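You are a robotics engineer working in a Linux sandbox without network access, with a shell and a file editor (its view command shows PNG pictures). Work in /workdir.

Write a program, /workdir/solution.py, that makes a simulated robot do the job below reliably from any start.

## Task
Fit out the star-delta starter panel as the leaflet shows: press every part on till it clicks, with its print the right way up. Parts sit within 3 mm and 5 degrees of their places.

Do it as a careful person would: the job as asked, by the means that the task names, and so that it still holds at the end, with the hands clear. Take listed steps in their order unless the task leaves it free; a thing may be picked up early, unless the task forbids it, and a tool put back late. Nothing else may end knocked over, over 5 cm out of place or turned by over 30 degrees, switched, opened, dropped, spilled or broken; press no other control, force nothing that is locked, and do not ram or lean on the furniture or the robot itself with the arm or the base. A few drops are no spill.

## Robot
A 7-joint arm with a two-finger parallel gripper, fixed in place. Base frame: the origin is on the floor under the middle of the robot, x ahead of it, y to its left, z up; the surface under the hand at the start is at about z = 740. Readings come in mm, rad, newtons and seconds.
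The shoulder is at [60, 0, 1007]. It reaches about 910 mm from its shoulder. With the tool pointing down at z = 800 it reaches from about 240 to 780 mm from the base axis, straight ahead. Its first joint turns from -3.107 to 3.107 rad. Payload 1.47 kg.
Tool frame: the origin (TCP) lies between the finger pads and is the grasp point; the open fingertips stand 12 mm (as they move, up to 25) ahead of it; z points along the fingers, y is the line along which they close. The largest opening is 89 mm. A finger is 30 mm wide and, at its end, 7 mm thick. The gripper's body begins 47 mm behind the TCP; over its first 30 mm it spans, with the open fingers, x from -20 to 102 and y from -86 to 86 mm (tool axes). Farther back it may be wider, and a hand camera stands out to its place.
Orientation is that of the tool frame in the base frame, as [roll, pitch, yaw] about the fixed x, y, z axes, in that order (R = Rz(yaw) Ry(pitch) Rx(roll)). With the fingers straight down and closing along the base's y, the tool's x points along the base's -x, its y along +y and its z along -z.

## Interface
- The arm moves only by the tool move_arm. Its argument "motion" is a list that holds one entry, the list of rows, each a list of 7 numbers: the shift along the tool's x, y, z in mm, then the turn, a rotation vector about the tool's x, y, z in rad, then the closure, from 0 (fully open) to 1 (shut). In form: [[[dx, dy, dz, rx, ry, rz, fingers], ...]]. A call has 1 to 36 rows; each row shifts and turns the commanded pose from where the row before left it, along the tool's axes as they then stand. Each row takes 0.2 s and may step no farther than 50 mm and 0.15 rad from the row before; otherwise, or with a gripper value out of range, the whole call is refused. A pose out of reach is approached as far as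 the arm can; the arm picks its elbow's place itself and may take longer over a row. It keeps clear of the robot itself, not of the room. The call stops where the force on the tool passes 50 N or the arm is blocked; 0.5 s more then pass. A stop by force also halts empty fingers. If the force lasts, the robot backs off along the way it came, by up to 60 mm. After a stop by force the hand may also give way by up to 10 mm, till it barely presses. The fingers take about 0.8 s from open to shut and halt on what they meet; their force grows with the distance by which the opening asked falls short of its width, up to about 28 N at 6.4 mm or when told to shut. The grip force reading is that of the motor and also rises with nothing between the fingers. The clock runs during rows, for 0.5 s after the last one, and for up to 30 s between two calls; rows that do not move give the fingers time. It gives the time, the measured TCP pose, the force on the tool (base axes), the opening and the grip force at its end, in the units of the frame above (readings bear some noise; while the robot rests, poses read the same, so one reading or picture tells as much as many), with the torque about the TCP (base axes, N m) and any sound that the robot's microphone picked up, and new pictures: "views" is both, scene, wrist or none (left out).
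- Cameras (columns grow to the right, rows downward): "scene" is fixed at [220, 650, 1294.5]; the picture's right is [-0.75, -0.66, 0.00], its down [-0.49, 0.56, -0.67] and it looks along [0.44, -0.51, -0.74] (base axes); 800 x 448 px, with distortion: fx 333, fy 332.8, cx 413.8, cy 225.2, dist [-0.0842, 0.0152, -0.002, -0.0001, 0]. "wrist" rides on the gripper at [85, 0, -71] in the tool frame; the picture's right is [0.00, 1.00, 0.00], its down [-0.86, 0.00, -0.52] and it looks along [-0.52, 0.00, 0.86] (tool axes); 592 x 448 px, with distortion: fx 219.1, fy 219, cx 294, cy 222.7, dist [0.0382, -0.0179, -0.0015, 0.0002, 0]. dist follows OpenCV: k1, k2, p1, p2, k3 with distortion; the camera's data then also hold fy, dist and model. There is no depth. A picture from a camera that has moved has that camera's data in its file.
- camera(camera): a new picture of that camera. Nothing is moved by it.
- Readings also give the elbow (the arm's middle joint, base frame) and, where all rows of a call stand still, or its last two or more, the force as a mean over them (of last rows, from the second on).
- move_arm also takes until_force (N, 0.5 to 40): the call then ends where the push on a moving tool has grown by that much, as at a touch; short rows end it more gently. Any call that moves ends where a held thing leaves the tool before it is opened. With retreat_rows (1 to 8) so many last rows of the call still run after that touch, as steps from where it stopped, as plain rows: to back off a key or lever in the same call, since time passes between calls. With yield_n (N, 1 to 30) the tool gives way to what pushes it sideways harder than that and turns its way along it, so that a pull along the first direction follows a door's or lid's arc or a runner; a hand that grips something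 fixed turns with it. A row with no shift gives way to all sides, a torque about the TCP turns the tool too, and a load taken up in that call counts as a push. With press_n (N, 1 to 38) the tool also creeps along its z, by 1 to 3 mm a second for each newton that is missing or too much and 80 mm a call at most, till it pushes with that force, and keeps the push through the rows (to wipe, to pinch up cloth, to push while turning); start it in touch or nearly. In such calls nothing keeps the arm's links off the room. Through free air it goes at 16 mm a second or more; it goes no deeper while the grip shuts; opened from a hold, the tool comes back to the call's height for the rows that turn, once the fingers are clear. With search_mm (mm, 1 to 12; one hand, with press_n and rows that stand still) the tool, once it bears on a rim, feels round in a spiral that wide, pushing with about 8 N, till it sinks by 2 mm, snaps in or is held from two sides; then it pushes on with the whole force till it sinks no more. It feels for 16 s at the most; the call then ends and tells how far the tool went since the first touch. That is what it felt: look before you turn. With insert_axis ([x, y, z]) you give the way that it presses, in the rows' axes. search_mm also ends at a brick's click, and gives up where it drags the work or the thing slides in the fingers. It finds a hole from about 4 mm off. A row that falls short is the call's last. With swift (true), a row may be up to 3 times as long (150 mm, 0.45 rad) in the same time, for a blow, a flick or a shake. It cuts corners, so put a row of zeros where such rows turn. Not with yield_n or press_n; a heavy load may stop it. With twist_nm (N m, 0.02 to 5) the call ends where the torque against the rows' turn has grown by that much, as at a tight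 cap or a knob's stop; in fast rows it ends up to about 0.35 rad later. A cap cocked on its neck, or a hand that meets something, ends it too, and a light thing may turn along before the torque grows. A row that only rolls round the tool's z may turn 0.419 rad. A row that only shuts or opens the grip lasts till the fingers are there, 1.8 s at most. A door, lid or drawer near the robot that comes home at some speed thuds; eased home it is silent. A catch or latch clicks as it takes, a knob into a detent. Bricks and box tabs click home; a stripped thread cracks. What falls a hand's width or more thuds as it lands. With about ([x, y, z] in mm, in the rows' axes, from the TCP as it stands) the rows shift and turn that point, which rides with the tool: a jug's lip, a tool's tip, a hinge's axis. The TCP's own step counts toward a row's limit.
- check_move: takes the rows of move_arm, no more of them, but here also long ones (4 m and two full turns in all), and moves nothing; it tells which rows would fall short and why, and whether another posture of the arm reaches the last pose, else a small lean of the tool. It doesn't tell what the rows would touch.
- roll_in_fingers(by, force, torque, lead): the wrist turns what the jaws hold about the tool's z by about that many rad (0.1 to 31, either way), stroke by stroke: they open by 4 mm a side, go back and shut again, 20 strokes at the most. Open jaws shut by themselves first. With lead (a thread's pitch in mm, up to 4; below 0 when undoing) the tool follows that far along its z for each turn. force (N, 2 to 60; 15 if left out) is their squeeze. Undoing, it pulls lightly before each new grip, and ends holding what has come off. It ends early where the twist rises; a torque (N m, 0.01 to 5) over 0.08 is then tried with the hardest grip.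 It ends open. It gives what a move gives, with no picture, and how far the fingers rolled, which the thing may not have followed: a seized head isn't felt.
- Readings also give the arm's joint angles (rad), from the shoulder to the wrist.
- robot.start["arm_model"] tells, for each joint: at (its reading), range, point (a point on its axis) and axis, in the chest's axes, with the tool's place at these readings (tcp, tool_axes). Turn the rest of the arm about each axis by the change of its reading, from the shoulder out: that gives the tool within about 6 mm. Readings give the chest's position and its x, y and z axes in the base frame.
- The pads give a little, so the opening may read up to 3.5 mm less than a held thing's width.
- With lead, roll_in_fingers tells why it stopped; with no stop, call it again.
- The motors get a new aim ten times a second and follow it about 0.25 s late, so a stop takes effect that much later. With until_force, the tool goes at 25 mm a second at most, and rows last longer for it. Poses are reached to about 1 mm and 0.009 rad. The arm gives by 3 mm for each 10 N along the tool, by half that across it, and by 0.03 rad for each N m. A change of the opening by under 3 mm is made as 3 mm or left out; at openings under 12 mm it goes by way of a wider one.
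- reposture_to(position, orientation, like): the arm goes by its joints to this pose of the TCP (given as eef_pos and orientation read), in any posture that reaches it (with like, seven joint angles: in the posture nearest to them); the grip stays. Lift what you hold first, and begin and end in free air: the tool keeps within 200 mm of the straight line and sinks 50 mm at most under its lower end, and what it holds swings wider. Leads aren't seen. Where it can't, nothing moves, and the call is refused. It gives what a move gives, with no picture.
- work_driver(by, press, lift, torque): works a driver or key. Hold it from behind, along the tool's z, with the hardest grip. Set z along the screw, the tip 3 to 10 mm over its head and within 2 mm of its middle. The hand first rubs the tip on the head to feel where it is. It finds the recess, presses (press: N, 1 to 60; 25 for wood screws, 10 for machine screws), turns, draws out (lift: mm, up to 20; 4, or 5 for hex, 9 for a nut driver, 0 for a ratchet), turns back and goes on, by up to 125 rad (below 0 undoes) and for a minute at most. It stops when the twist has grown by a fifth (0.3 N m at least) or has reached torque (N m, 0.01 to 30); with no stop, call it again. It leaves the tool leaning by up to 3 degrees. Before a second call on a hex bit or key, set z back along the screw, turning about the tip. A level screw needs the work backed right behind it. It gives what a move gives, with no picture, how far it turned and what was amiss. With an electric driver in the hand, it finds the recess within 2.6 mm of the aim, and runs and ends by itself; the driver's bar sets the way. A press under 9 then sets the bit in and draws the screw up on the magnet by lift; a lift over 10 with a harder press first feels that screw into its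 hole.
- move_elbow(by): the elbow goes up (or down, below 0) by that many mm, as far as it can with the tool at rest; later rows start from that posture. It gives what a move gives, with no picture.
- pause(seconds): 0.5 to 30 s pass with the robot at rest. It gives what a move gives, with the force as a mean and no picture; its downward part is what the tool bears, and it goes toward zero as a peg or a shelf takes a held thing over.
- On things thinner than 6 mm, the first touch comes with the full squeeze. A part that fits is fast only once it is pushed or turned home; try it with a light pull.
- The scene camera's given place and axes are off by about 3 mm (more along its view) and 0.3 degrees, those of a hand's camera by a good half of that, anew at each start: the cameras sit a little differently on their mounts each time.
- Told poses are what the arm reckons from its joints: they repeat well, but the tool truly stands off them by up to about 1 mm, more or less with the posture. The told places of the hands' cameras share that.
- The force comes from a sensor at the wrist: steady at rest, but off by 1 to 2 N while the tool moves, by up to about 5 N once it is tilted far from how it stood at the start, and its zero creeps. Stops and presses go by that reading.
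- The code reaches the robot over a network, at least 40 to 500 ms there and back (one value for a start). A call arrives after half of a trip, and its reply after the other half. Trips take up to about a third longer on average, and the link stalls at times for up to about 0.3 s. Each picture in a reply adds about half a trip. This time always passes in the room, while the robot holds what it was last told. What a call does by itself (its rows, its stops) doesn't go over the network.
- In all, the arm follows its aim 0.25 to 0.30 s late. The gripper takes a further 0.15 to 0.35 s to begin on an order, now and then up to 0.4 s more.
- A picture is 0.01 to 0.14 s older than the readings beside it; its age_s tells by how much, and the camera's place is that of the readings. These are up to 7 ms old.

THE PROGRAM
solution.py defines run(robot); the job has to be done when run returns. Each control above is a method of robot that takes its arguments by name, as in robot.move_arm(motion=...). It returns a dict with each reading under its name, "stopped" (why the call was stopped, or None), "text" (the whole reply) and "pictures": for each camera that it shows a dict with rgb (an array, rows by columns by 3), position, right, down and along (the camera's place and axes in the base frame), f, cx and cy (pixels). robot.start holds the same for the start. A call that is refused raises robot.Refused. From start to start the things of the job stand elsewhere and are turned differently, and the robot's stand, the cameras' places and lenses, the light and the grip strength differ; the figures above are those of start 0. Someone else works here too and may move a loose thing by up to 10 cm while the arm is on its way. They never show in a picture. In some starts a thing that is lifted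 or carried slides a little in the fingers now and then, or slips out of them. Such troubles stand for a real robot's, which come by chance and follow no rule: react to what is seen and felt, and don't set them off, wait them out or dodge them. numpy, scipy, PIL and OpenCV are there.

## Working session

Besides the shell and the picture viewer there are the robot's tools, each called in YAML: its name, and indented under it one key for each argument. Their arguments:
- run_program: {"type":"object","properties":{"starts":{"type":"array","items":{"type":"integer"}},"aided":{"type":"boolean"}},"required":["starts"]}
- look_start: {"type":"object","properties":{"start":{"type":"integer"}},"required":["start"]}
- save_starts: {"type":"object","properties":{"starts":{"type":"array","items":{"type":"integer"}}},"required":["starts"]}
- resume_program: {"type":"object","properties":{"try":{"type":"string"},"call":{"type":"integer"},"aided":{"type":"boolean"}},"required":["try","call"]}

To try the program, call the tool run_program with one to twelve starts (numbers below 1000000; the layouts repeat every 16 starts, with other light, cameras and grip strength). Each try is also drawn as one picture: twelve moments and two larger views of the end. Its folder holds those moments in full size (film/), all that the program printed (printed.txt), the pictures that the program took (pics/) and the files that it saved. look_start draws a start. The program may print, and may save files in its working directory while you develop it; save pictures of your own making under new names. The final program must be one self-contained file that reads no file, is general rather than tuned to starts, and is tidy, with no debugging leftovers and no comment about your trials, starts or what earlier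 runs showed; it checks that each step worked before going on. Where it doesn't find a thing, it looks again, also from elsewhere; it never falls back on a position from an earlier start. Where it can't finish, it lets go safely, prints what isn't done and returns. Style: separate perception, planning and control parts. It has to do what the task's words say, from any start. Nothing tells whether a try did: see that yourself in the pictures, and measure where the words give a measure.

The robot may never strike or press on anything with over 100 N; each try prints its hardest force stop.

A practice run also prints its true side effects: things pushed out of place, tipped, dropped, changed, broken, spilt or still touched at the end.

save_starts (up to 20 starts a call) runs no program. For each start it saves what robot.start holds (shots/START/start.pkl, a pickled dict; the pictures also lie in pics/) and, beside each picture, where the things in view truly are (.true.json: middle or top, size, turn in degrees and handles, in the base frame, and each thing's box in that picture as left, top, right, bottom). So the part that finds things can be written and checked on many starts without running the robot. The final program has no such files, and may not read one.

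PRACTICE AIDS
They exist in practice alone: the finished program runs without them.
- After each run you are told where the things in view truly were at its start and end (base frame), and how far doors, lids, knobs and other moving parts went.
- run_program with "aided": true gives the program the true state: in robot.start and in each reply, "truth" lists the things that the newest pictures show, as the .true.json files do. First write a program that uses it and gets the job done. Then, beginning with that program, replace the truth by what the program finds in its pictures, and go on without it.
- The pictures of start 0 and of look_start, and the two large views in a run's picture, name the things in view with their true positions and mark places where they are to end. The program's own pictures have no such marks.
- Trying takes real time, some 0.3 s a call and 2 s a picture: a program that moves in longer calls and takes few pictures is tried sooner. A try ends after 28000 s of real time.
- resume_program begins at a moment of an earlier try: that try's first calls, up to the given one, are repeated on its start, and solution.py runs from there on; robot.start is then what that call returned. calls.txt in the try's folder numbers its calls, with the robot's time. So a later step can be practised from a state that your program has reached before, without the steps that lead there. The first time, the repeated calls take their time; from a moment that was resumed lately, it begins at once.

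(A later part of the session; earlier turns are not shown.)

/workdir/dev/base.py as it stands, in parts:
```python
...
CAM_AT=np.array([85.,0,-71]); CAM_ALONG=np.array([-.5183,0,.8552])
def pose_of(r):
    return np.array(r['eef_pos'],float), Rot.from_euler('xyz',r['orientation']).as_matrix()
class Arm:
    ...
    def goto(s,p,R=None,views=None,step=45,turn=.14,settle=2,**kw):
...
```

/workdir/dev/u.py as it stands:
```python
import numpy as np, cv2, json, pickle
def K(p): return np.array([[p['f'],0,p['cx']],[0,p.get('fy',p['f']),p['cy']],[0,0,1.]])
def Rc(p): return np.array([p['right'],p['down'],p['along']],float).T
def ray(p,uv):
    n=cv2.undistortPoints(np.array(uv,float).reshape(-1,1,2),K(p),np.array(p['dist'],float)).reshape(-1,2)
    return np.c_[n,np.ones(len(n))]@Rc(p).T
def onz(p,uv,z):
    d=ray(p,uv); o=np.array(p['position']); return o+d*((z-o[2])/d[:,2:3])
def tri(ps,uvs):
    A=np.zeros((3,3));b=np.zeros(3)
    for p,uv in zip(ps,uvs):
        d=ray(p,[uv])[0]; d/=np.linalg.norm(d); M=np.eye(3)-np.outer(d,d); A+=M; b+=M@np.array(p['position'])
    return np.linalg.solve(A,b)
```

View /workdir/v/a.png

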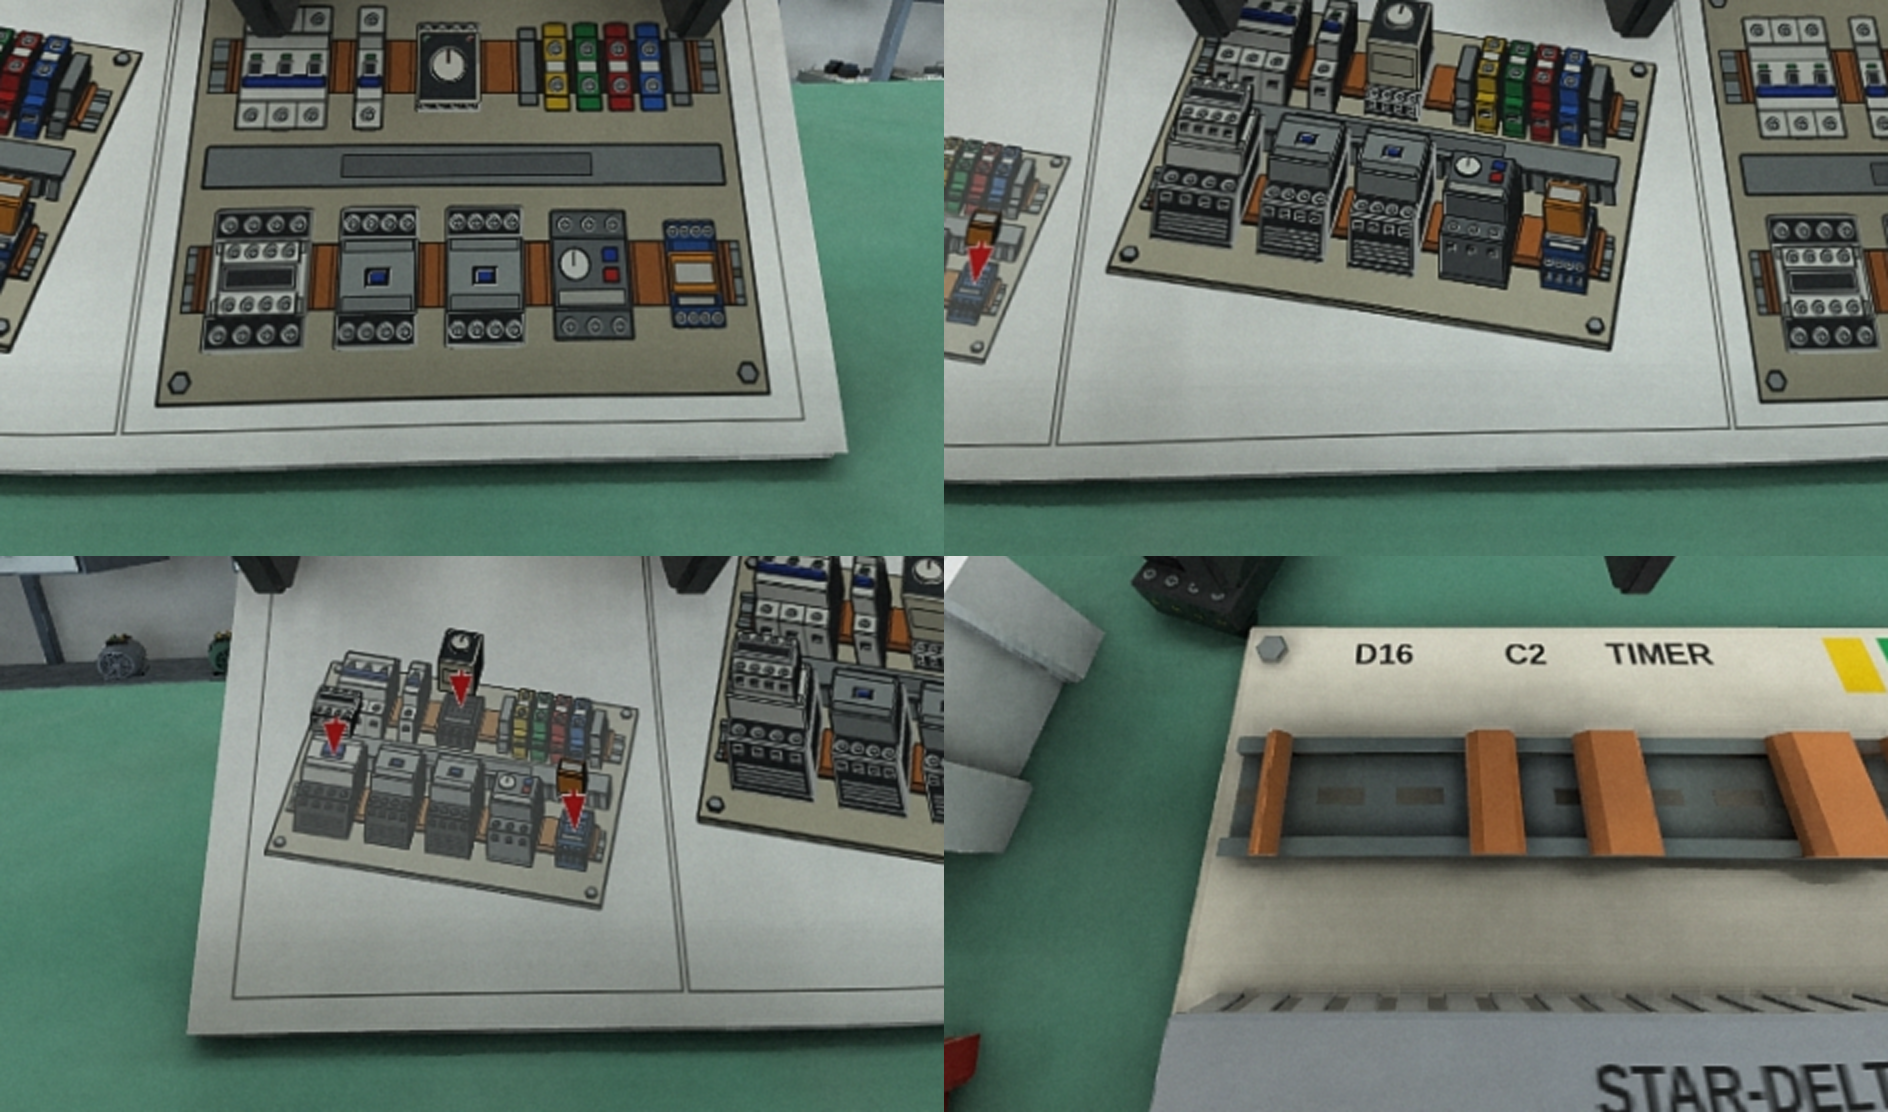

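View /workdir/v/b.png

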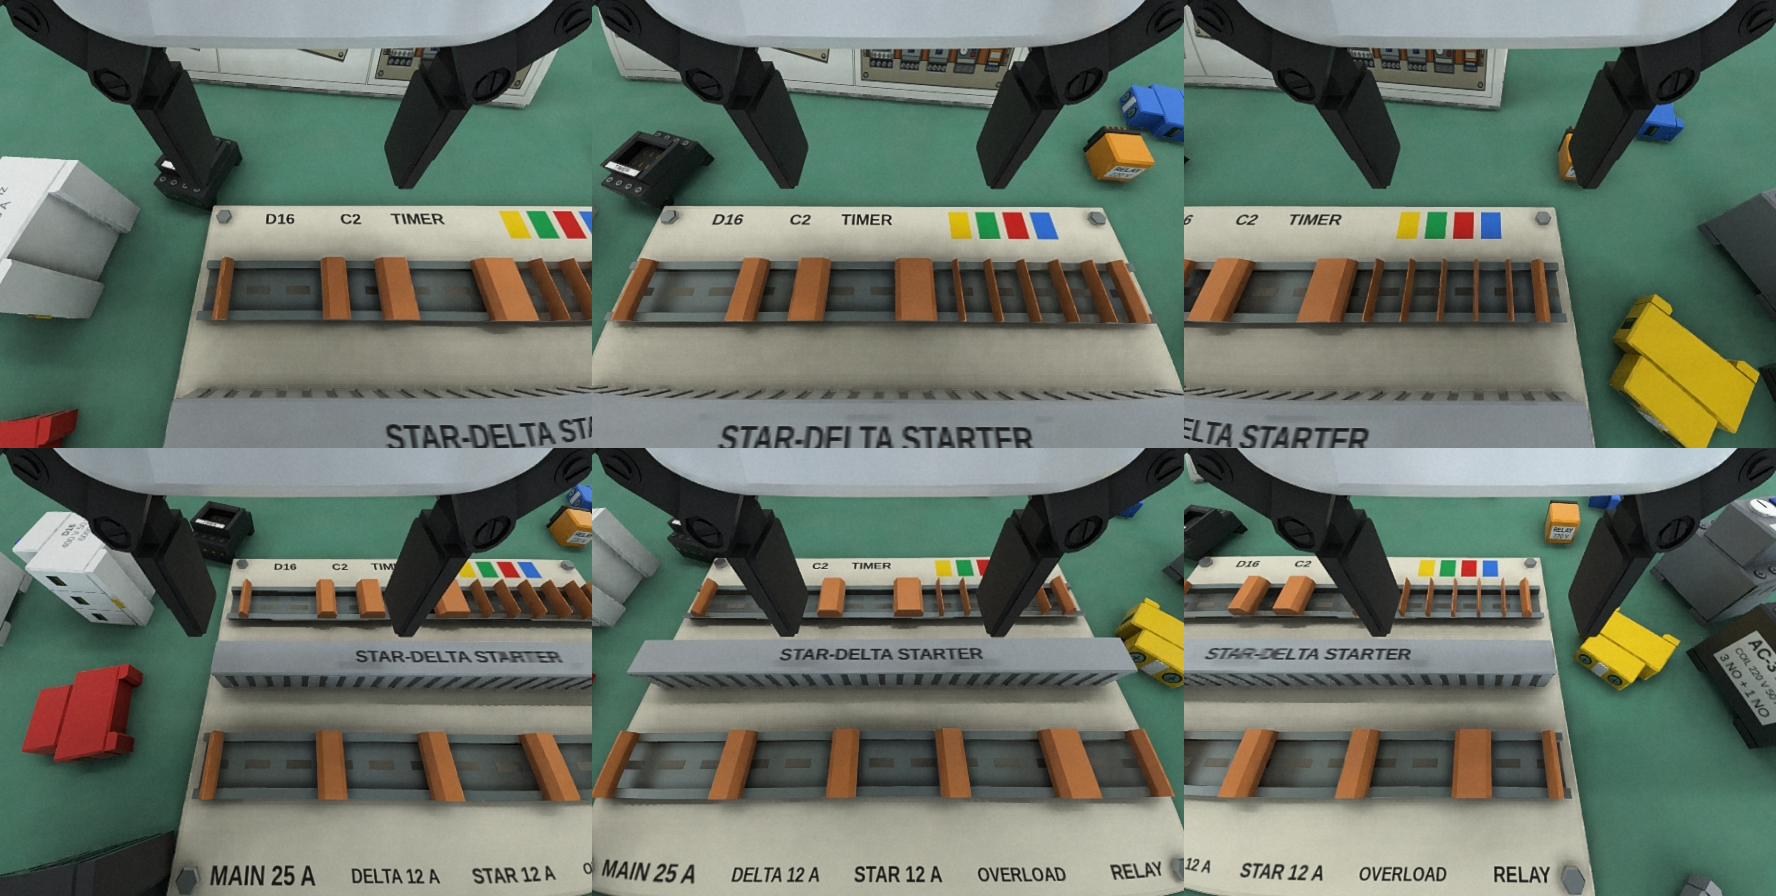

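```bash
cd /workdir
python3 - <<'E'
import pickle,numpy as np
from scipy.spatial.transform import Rotation as Rot
np.set_printoptions(precision=3,suppress=True,linewidth=160)
for s in (0,5,11):
    d=pickle.load(open(f'/workdir/shots/{s}/start.pkl','rb')); m=d['arm_model']
    at=np.array(m['at']);P=np.array(m['point']);A=np.array(m['axis']);A/=np.linalg.norm(A,axis=1)[:,None]
    R=np.eye(3);t=np.zeros(3)
    print(at)
    for i in range(7):
        print('  ',R@P[i]+t,R@A[i])
        Ri=Rot.from_rotvec(-at[i]*A[i]).as_matrix(); t=R@(P[i]-Ri@P[i])+t; R=R@Ri
    print(R@m['tcp']+t, (R@np.array(m['tool_axes']).T).T.ravel())
for r in ('002','003'):
  for x in pickle.load(open(f'/workdir/runs/{r}_start0/log.pkl','rb')): print(x['eef_pos'],x['orientation'],x['joint angles'],x['elbow'],x["joints allow a turn about the tool's z of"] if "joints allow a turn about the tool's z of" in x else None)
E
```

```text
[ 1.628 -0.701 -1.041  2.028 -0.591  1.524 -2.4  ]
   [60.  0.  0.] [0. 0. 1.]
   [60.  0.  0.] [-0.  1.  0.]
   [ 59.958  -0.045 293.003] [-0.  0.  1.]
   [112.425   0.015 292.941] [-0.  1. -0.]
   [ 34.945   0.006 635.444] [ 0. -0.  1.]
   [ 34.945   0.006 635.444] [-0.  1. -0.]
   [-40.968  -0.046 732.437] [0. 0. 1.]
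[-40.933  -0.113 882.238] [-1. -0.  0.  0. -1.  0.  0.  0.  1.]
[-1.646 -0.801  1.039  1.978  0.669  1.63   2.407]
   [60.  0.  0.] [0. 0. 1.]
   [60.  0.  0.] [-0.  1.  0.]
   [ 59.958  -0.042 292.986] [-0.  0.  1.]
   [112.521   0.001 292.972] [-0.  1. -0.]
   [ 34.971  -0.029 635.475] [-0.  0.  1.]
   [ 34.971  -0.029 635.475] [-0.  1.  0.]
   [-41.      0.018 732.436] [-0.  0.  1.]
[-41.043   0.109 882.236] [-1. -0. -0.  0. -1.  0. -0.  0.  1.]
[ 1.468 -0.341  0.015  2.303  0.005  1.179 -1.662]
   [60.  0.  0.] [0. 0. 1.]
   [60.  0.  0.] [-0.  1.  0.]
   [ 59.98   -0.017 292.98 ] [0. 0. 1.]
   [112.503  -0.022 293.017] [-0.  1. -0.]
   [ 35.035   0.007 635.556] [ 0. -0.  1.]
   [ 35.035   0.007 635.556] [-0.  1.  0.]
   [-40.998  -0.021 732.541] [ 0. -0.  1.]
[-40.981   0.043 882.341] [-1. -0.  0.  0. -1. -0.  0. -0.  1.]
[449.6, 100.0, 1049.7] [-3.133, 0.871, 3.011] [1.169, -0.927, -0.583, 2.686, -1.368, 1.021, -1.716] [5.0, -202.9, 1217.9] [5.934, -1.222]
[826.1, 261.0, 1030.0] [3.141, 0.874, 3.004] [0.714, 0.81, -0.531, 1.152, -0.182, 0.503, -2.398] [260.9, 139.3, 1176.1] [5.934, -0.873]
[811.8, 162.5, 1028.3] [3.141, 0.874, 3.004] [0.656, 0.618, -0.538, 1.485, -0.185, 0.302, -2.515] [240.0, 105.1, 1220.1] [6.283, -0.873]
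[797.7, 58.4, 1027.2] [3.141, 0.874, 3.004] [0.445, 0.478, -0.422, 1.682, -0.182, 0.169, -2.688] [229.1, 56.8, 1244.9] [6.283, -0.873]
[783.7, -46.1, 1028.2] [3.135, 0.868, 3.0] [-0.033, 0.393, -0.051, 1.765, -0.241, 0.12, -2.848] [221.0, -7.9, 1257.9] [6.283, -0.698]
[706.3, -35.4, 912.7] [-3.138, 0.874, 3.004] [0.384, 0.431, -0.539, 2.162, -0.405, -0.3, -2.573] [221.1, 36.0, 1254.1] [6.283, -2.618]
[716.7, 43.9, 912.6] [3.14, 0.875, 3.002] [0.703, 0.504, -0.707, 2.119, -0.253, -0.236, -2.524] [217.1, 88.0, 1244.0] [6.283, -2.793]
[727.2, 123.7, 912.1] [3.14, 0.875, 3.002] [0.922, 0.607, -0.803, 2.018, -0.171, -0.133, -2.426] [209.0, 133.9, 1227.0] [6.283, -1.571]
[738.8, 202.5, 912.4] [3.138, 0.869, 3.006] [1.047, 0.724, -0.831, 1.861, -0.035, 0.003, -2.41] [204.0, 172.0, 1203.0] [6.283, -1.396]
[749.3, 281.6, 911.7] [-3.138, 0.874, 3.004] [1.105, 0.857, -0.84, 1.641, -0.026, 0.168, -2.29] [205.0, 201.2, 1172.0] [6.109, -1.396]
[697.5, -4.4, 849.6] [-3.137, 0.703, 3.006] [2.164, -0.813, -2.07, 1.962, -1.803, 0.565, -1.758] [226.9, -165.0, 1190.0] [5.236, -1.222]
[720.5, 145.2, 852.6] [-3.141, 0.695, 3.0] [2.532, -0.904, -2.063, 1.792, -1.752, 0.803, -1.648] [288.0, -101.9, 1169.1] [5.061, -1.396]
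[738.1, 272.9, 852.4] [3.142, 0.702, 3.003] [2.887, -1.051, -2.077, 1.506, -1.742, 0.986, -1.634] [330.1, -23.2, 1129.9] [4.712, -1.396]
[529.2, 149.8, 814.7] [-3.14, -0.093, 3.14] [2.349, -0.873, -1.864, 1.983, -0.892, 1.15, -2.243] [259.9, -131.0, 1184.1] [5.76, -0.873]
[529.9, 44.6, 815.0] [-3.14, -0.087, -3.14] [2.068, -0.859, -1.813, 2.063, -0.92, 1.148, -2.423] [215.1, -178.0, 1189.0] [5.934, -0.698]
[530.6, -59.8, 814.6] [-3.14, -0.087, -3.14] [1.864, -0.86, -1.819, 2.054, -0.934, 1.161, -2.63] [175.0, -206.1, 1188.0] [6.283, -0.524]
[420.2, 150.6, 815.7] [-3.14, -0.087, -3.14] [2.049, -0.728, -1.634, 2.386, -0.852, 1.009, -2.131] [197.1, -150.9, 1224.1] [5.76, -1.047]
[419.2, 44.1, 814.9] [3.136, -0.084, 3.138] [1.665, -0.77, -1.539, 2.478, -0.911, 1.04, -2.344] [131.0, -196.9, 1219.0] [5.934, -0.873]
[420.3, -59.4, 815.1] [-3.142, -0.091, -3.138] [1.419, -0.815, -1.543, 2.454, -0.962, 1.103, -2.588] [80.1, -217.9, 1209.2] [6.283, -0.524]
[450.8, 50.2, 949.8] [3.142, 0.002, 3.141] [1.513, -0.744, -1.164, 2.288, -0.705, 1.285, -2.435] [97.9, -185.0, 1236.9] [5.934, -0.873]
```

```bash
cd /workdir; cat > dev/kin0.py <<'E'
KP=np.array([[60,0,0],[60,0,0],[60,0,293],[112.5,0,293],[35,0,635.5],[35,0,635.5],[-41,0,732.5]],float)+[0,0,1007]
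KA=np.array([[0,0,1],[0,1,0]]*3+[[0,0,1]],float)
LO=np.array([-3.054,-2.02,-3.054,-.05,-3.054,-1.658,-3.054]);HI=np.array([3.054,2.06,3.054,3.159,3.054,3.107,3.054])
def fk(q):
    R=np.eye(3);t=np.zeros(3);P=[];A=[]
    for i in range(7):
        P.append(R@KP[i]+t);A.append(R@KA[i]); c,s=np.cos(q[i]),np.sin(q[i])
        Ri=np.array([[c,-s,0],[s,c,0],[0,0,1]]) if i%2==0 else np.array([[c,0,s],[0,1,0],[-s,0,c]])
        t=R@(KP[i]-Ri@KP[i])+t;R=R@Ri
    return R@[-41,0,882.3+1007]+t,R@np.diag([-1.,-1,1]),np.array(P),np.array(A)
def ik(p,R,q=None):
    if q is None:
        az=np.arctan2(p[1],p[0]-60); q=np.array([az,.3,0,1.6,0,1.2,0]); q[6]=-((np.arctan2(R[1,0],R[0,0])-az+np.pi)%(2*np.pi)-np.pi)
    q=np.array(q,float)
    for it in range(60):
        t,Q,P,A=fk(q); e=np.r_[(p-t)/300,Rot.from_matrix(R@Q.T).as_rotvec()]
        if np.abs(e).max()<1e-4: return q
        J=np.vstack([np.cross(A,t-P).T/300,A.T]); d=J.T@np.linalg.solve(J@J.T+1e-3*np.eye(6),e)
        q=np.clip(q+d*min(1,.4/np.abs(d).max()),LO+.08,HI-.08)
    return None
def Rz(a): return Rot.from_euler('z',a).as_matrix()
def down(head,tilt=0.):
    """tool x (camera side) toward head; tilt>0 points fingers toward head"""
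    return Rz(head)@Rot.from_euler('y',-tilt).as_matrix()@np.diag([1.,-1,-1])
E
cat > dev/ex3.py <<'E'
def run(robot):
    a=Arm(robot); T=robot.start['truth']
    T=T+[dict(name='relay',centre=[590,-152,755],foot_top_z=[740,770])]
    p=np.array([450,0,1050.]); R=down(0)
    r=robot.reposture_to(position=list(p),orientation=[float(x) for x in Rot.from_matrix(R).as_euler('xyz')],like=[float(x) for x in ik(p,R)]); a.last=r
    print(r['text'])
    T.sort(key=lambda t:np.arctan2(t['centre'][1],t['centre'][0]))
    out=[]; sgn=1
    for t in T:
        c=np.array(t['centre'],float); az=np.arctan2(c[1],c[0]-60)
        sgn=-sgn
        for dh in (-135,-80,-27,27,80,135)[::sgn]:
            h=az+np.radians(dh); R=down(h,np.radians(-8))
            p=c+Rz(h)@[-18,0,0]
            cam=p+R@CAM_AT
            z=790
            for o in T:
                d=np.linalg.norm(np.array(o['centre'][:2])-p[:2])
                if d<125: z=max(z,o['foot_top_z'][1]+20)
            p[2]=z
            if (p[0]>600 and -150<p[1]<420) and abs(dh)<90 and p[1]>-190: continue
            if ik(p,R) is None: print('no ik',t['name'],dh); continue
            p0,R0=pose_of(a.last)
            if np.linalg.norm(p0[:2]-p[:2])>40:
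                a.goto([p0[0],p0[1],860],settle=0); a.goto([p[0],p[1],860],R,settle=0)
            else: a.goto([p0[0],p0[1],max(p0[2],z)+10],settle=0)
            r=a.goto(p,R,views='wrist',settle=3); out.append((t,r))
            print(t['name'],dh,r['time_s'],np.array(r['eef_pos'])-p,r['joint angles'])
    pickle.dump(out,open('log.pkl','wb'))
E
cat dev/base.py dev/kin0.py dev/ex3.py > solution.py
python3 - <<'E'
import sys; sys.path.insert(0,'/workdir/dev')
from u import *
d=pickle.load(open('/workdir/shots/0/start.pkl','rb')); s=d['pictures']['scene']; w=d['pictures']['wrist']
print(tri([s,w],[(260+826/3.5,20+412/3.5),(591-1086/2.6,447-597/2.6)]))
E
```

```text
[ 589.17640982 -148.1442898   748.32905042]
```

run_program:
  starts: [0]
  aided: true

```text
start 0: the program ran to its end; ended at 386 s after 209 calls; force stops 0; side effects: none; picture: runs/004_start0/film.png
truly, at the start (base frame, mm): end stop middle [343.0, 490.0, 746.0], turned 6.0 degrees; terminal block middle [436.0, -163.0, 748.0], turned -44.0 degrees; terminal block middle [283.0, -400.0, 748.0], turned -139.0 degrees; terminal block middle [384.0, 288.0, 748.0], turned -79.0 degrees; terminal block middle [648.0, -213.0, 748.0], turned -104.0 degrees; end stop middle [268.0, -172.0, 746.0], turned -47.0 degrees; timer base middle [571.0, 227.0, 754.0], turned -109.0 degrees; control breaker middle [479.0, 405.0, 778.0], turned -78.0 degrees; three-pole breaker middle [504.0, 313.0, 767.0], turned -95.0 degrees; relay base middle [565.0, -390.0, 754.0], turned 171.0 degrees; overload relay middle [501.0, -251.0, 774.0], turned -72.0 degrees; small contactor middle [404.0, -247.0, 780.0], turned -80.0 degrees; small contactor middle [435.0, 588.0, 762.0], turned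 42.0 degrees; main contactor middle [274.0, 253.0, 767.0], turned -61.0 degrees; auxiliary block middle [231.0, 66.0, 756.0], turned 107.0 degrees; plug-in timer middle [487.0, 480.0, 760.0], turned 130.0 degrees
truly, at the end (base frame, mm): end stop middle [343.0, 490.0, 746.0], turned 6.0 degrees; terminal block middle [436.0, -163.0, 748.0], turned -44.0 degrees; terminal block middle [283.0, -400.0, 748.0], turned -139.0 degrees; terminal block middle [648.0, -213.0, 748.0], turned -104.0 degrees; timer base middle [571.0, 227.0, 754.0], turned -109.0 degrees; control breaker middle [479.0, 405.0, 778.0], turned -78.0 degrees; relay base middle [565.0, -390.0, 754.0], turned 171.0 degrees; overload relay middle [501.0, -251.0, 774.0], turned -72.0 degrees; small contactor middle [404.0, -247.0, 780.0], turned -80.0 degrees; small contactor middle [435.0, 588.0, 762.0], turned 42.0 degrees; main contactor middle [274.0, 253.0, 767.0], turned -61.0 degrees; auxiliary block middle [231.0, 66.0, 756.0], turned 107.0 degrees; plug-in timer middle [487.0, 480.0, 760.0], turned 130.0 degrees; plug-in relay middle [590.0, -141.0, 751.0], turned -96.0 degrees
4 [-0.29 -0.43  0.5 ] [0.342, 0.621, 0.52, 1.632, -0.258, 1.1, 0.632]
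control breaker -80 287.1 [-0.33  0.23  0.7 ] [0.44, 0.557, 0.374, 1.71, -0.07, 0.932, 1.435]
control breaker -135 290.9 [0.29 1.   0.6 ] [0.586, 0.508, 0.201, 1.785, 0.002, 0.757, 2.344]
main contactor -135 296.1 [0.6  0.06 0.3 ] [0.6, -0.183, 0.297, 2.765, 0.328, 0.471, 2.098]
main contactor -80 300.6 [-0.55 -0.46 -1.  ] [0.689, -0.162, 0.178, 2.714, 0.29, 0.632, 1.154]
main contactor -27 304.3 [-0.3  -0.23  0.  ] [0.728, -0.141, 0.136, 2.667, 0.119, 0.749, 0.368]
main contactor 27 308.2 [-0.18 -0.28 -0.4 ] [0.766, -0.141, 0.11, 2.669, -0.066, 0.744, -0.415]
main contactor 80 312.0 [ 0.78  0.33 -0.1 ] [0.81, -0.159, 0.065, 2.71, -0.22, 0.628, -1.21]
main contactor 135 315.8 [ 0.06  0.4  -0.3 ] [0.909, -0.173, -0.054, 2.763, -0.236, 0.464, -2.162]
plug-in timer 135 320.6 [-0.57  0.75 -0.4 ] [0.937, 0.693, -0.112, 1.473, -0.035, 0.878, -2.33]
plug-in timer 80 324.4 [ 0.13  0.02 -0.4 ] [1.056, 0.749, -0.276, 1.375, 0.052, 1.059, -1.412]
plug-in timer 27 328.1 [-0.45  0.71  1.  ] [1.122, 0.817, -0.412, 1.269, 0.239, 1.237, -0.599]
plug-in timer -27 331.9 [ 0.47  1.05 -0.1 ] [1.176, 0.853, -0.539, 1.25, 0.475, 1.292, 0.229]
plug-in timer -80 335.6 [-0.78 -0.25 -0.5 ] [1.272, 0.846, -0.667, 1.342, 0.67, 1.199, 1.042]
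plug-in timer -135 339.3 [-0.55 -0.07  0.3 ] [1.396, 0.878, -0.822, 1.419, 0.817, 1.086, 1.925]
small contactor -135 343.4 [-0.71  0.52  0.  ] [1.372, 1.096, -0.731, 1.047, 0.824, 1.154, 2.007]
small contactor -80 347.1 [0.43 0.6  1.1 ] [1.237, 1.11, -0.555, 0.888, 0.648, 1.311, 1.143]
small contactor -27 350.9 [ 0.11  0.13 -0.3 ] [1.176, 1.168, -0.49, 0.737, 0.51, 1.445, 0.304]
small contactor 27 354.6 [ 0.13 -0.18 -0.3 ] [1.161, 1.159, -0.396, 0.731, 0.302, 1.422, -0.567]
small contactor 80 358.5 [-0.07  0.47  0.2 ] [1.185, 1.059, -0.335, 0.927, 0.162, 1.211, -1.449]
small contactor 135 362.2 [-0.28  0.01  0.2 ] [1.108, 0.97, -0.164, 1.082, 0.04, 1.0, -2.356]
end stop 135 366.8 [ 0.71 -0.06  0.4 ] [1.203, 0.51, -0.168, 1.88, -0.026, 0.66, -2.328]
end stop 80 370.5 [0.31 0.57 0.4 ] [1.379, 0.583, -0.361, 1.82, 0.082, 0.792, -1.431]
end stop 27 374.2 [-0.26  0.08  0.1 ] [1.499, 0.649, -0.522, 1.745, 0.295, 0.967, -0.656]
end stop -27 378.0 [0.4 0.2 0.3] [1.562, 0.684, -0.628, 1.73, 0.52, 1.033, 0.138]
end stop -80 381.8 [ 0.51 -0.16 -0.1 ] [1.653, 0.709, -0.737, 1.773, 0.737, 0.977, 0.918]
end stop -135 385.5 [-0.14  0.41  1.1 ] [1.805, 0.771, -0.894, 1.824, 0.923, 0.887, 1.77]
```

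```bash
cd /workdir; head -30 runs/004_start0/printed.txt | cut -c1-170; python3 - <<'E'
import pickle
L=pickle.load(open('/workdir/runs/004_start0/log.pkl','rb'))
print(len(L))
names={}
for t,r in L:
    for x in r['truth']:
        names.setdefault(x['name'],x)
for k,v in names.items(): print(v)
E
```

```text
time_s: 3.5
eef_pos: [450.0, -0.1, 1049.7]
orientation: [3.138, -0.002, -0.004]
ft_force: [0.1, 0.1, -0.1]
moment: [-0.02, 0.0, 0.0]
finger_gap: 88.9
grasp_force: 0.1
joint angles: [-0.002, -0.304, 0.003, 2.114, -0.002, 1.33, 0.005]
elbow: [23.0, 0.1, 1301.9]
chest position: [0.1, 0.2, 1007.1]
chest axes: [[1.0, 0.0, 0.0], [0.0, 1.0, 0.0], [0.0, 0.0, 1.0]]
terminal block 135 11.5 [-0.68 -1.09 -0.5 ] [-0.49, 0.302, -0.559, 2.33, 0.12, 0.461, -2.423]
terminal block 80 15.2 [ 0.  -0.1  0.4] [-0.279, 0.368, -0.771, 2.274, 0.199, 0.635, -1.52]
terminal block 27 19.0 [-0.25  0.17  0.8 ] [-0.166, 0.45, -0.909, 2.21, 0.405, 0.819, -0.756]
terminal block -27 22.7 [ 0.87 -0.09 -0.7 ] [-0.106, 0.513, -0.995, 2.187, 0.637, 0.906, 0.007]
terminal block -80 26.4 [ 0.74 -0.86  0.4 ] [-0.007, 0.585, -1.108, 2.204, 0.878, 0.906, 0.763]
terminal block -135 30.2 [-0.51 -0.58 -0.2 ] [0.122, 0.705, -1.229, 2.241, 1.108, 0.862, 1.587]
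relay base -135 35.6 [-0.25  0.41  0.8 ] [-0.023, 1.018, -0.946, 1.45, 1.025, 1.089, 1.815]
relay base -80 39.4 [ 0.64 -0.54 -0.4 ] [-0.133, 0.976, -0.817, 1.375, 0.867, 1.183, 0.949]
relay base -27 43.1 [-0.   -0.57  0.1 ] [-0.208, 0.962, -0.717, 1.304, 0.663, 1.248, 0.127]
relay base 27 46.8 [0.09 0.16 0.4 ] [-0.236, 0.925, -0.627, 1.321, 0.459, 1.18, -0.707]
relay base 80 50.6 [-0.29 -0.08  0.7 ] [-0.278, 0.846, -0.506, 1.428, 0.286, 0.976, -1.545]
relay base 135 54.3 [0.01 0.65 0.7 ] [-0.405, 0.775, -0.314, 1.511, 0.157, 0.794, -2.421]
end stop 135 62.1 [-0.2   1.72 -0.1 ] [-0.396, -0.311, -0.393, 2.969, -0.543, 0.407, -1.951]
end stop 80 65.8 [-0.09  0.07  0.2 ] [-0.504, -0.291, -0.222, 2.927, -0.382, 0.553, -1.094]
end stop 27 69.5 [ 0.27 -0.22  0.3 ] [-0.569, -0.269, -0.129, 2.889, -0.164, 0.654, -0.33]
end stop -27 73.3 [ 0.05 -0.42 -0.2 ] [-0.634, -0.271, -0.068, 2.896, 0.068, 0.641, 0.405]
end stop -80 77.0 [ 0.11 -0.05 -0.2 ] [-0.703, -0.283, 0.017, 2.93, 0.29, 0.538, 1.148]
end stop -135 80.8 [-0.12  0.3   0.5 ] [-0.833, -0.298, 0.208, 2.972, 0.422, 0.391, 2.028]
small contactor -135 85.2 [-0.86  0.18  0.3 ] [-0.949, 0.033, 0.325, 2.442, 0.169, 0.572, 2.218]
96
{'name': 'end stop', 'centre': [343.0, 490.0, 746.0], 'size': [12.0, 52.0, 42.0], 'yaw': 6.0, 'tilt': 90, 'foot_top_z': [740.0, 752.0]}
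{'name': 'terminal block', 'centre': [436.0, -163.0, 748.0], 'size': [16.0, 58.0, 54.0], 'yaw': -44.0, 'tilt': 90, 'foot_top_z': [740.0, 756.0]}
{'name': 'timer base', 'centre': [571.0, 227.0, 754.0], 'size': [40.0, 58.0, 28.0], 'yaw': -109.0, 'tilt': 0, 'foot_top_z': [740.0, 768.0]}
{'name': 'control breaker', 'centre': [479.0, 405.0, 778.0], 'size': [18.0, 80.0, 76.0], 'yaw': -78.0, 'tilt': 0, 'foot_top_z': [740.0, 816.0]}
{'name': 'three-pole breaker', 'centre': [504.0, 313.0, 767.0], 'size': [54.0, 80.0, 76.0], 'yaw': -95.0, 'tilt': 90, 'foot_top_z': [740.0, 794.0]}
{'name': 'relay base', 'centre': [565.0, -390.0, 754.0], 'size': [30.0, 58.0, 28.0], 'yaw': 171.0, 'tilt': 0, 'foot_top_z': [740.0, 768.0]}
{'name': 'overload relay', 'centre': [501.0, -251.0, 774.0], 'size': [45.0, 70.0, 69.0], 'yaw': -72.0, 'tilt': 0, 'foot_top_z': [740.0, 809.0]}
{'name': 'small contactor', 'centre': [404.0, -247.0, 780.0], 'size': [45.0, 75.0, 80.0], 'yaw': -80.0, 'tilt': 0, 'foot_top_z': [740.0, 820.0]}
{'name': 'main contactor', 'centre': [274.0, 253.0, 767.0], 'size': [55.0, 75.0, 86.0], 'yaw': -61.0, 'tilt': 90, 'foot_top_z': [740.0, 795.0]}
{'name': 'auxiliary block', 'centre': [231.0, 66.0, 756.0], 'size': [44.0, 40.0, 32.0], 'yaw': 107.0, 'tilt': 0, 'foot_top_z': [740.0, 772.0]}
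{'name': 'plug-in timer', 'centre': [487.0, 480.0, 760.0], 'size': [40.0, 48.0, 66.0], 'yaw': 130.0, 'tilt': 90, 'foot_top_z': [740.0, 780.0]}
```

```bash
cd /workdir
cat >> dev/u.py <<'E'
def proj(p,X):
    X=(np.array(X,float).reshape(-1,3)-p['position'])@Rc(p)
    return cv2.projectPoints(X,np.zeros(3),np.zeros(3),K(p),np.array(p['dist'],float))[0].reshape(-1,2)
def aim(p,c,half,n,up=(0,0,1)):
    """virtual pinhole view centred on c, covering +-half mm, n px"""
    c=np.array(c,float); o=np.array(p['position']); z=c-o; D=np.linalg.norm(z); z/=D
    x=np.cross(z,up); x/=np.linalg.norm(x); y=np.cross(z,x)
    g=(np.arange(n)+.5)/n*2*half-half; X=c+g[None,:,None]*x+g[:,None,None]*y
    m=proj(p,X).reshape(n,n,2).astype(np.float32)
    return cv2.remap(np.ascontiguousarray(p['rgb'][...,::-1]),m[...,0],m[...,1],cv2.INTER_CUBIC)
E
python3 - <<'E'
import sys; sys.path.insert(0,'/workdir/dev')
from u import *
L=pickle.load(open('/workdir/runs/004_start0/log.pkl','rb'))
G={}
for t,r in L: G.setdefault((t['name'],tuple(t['centre'])),[]).append((t,r))
rows=[]
for k,v in G.items():
    half=max(v[0][0].get('size',[40]))*.68
    ims=[aim(r['pictures']['wrist'],t['centre'],half,310) for t,r in v]
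    while len(ims)<6: ims.append(ims[0]*0)
    row=np.hstack(ims); row=(255*(row/255.)**.8).astype(np.uint8); cv2.putText(row,f"{k[0]} {v[0][0].get('yaw')}",(3,14),0,.5,(0,255,255),1); rows.append(row)
for i in range(0,len(rows),5): cv2.imwrite(f'/workdir/v/p{i//5}.png',np.vstack(rows[i:i+5]))
E
```

```text
(no output)
```

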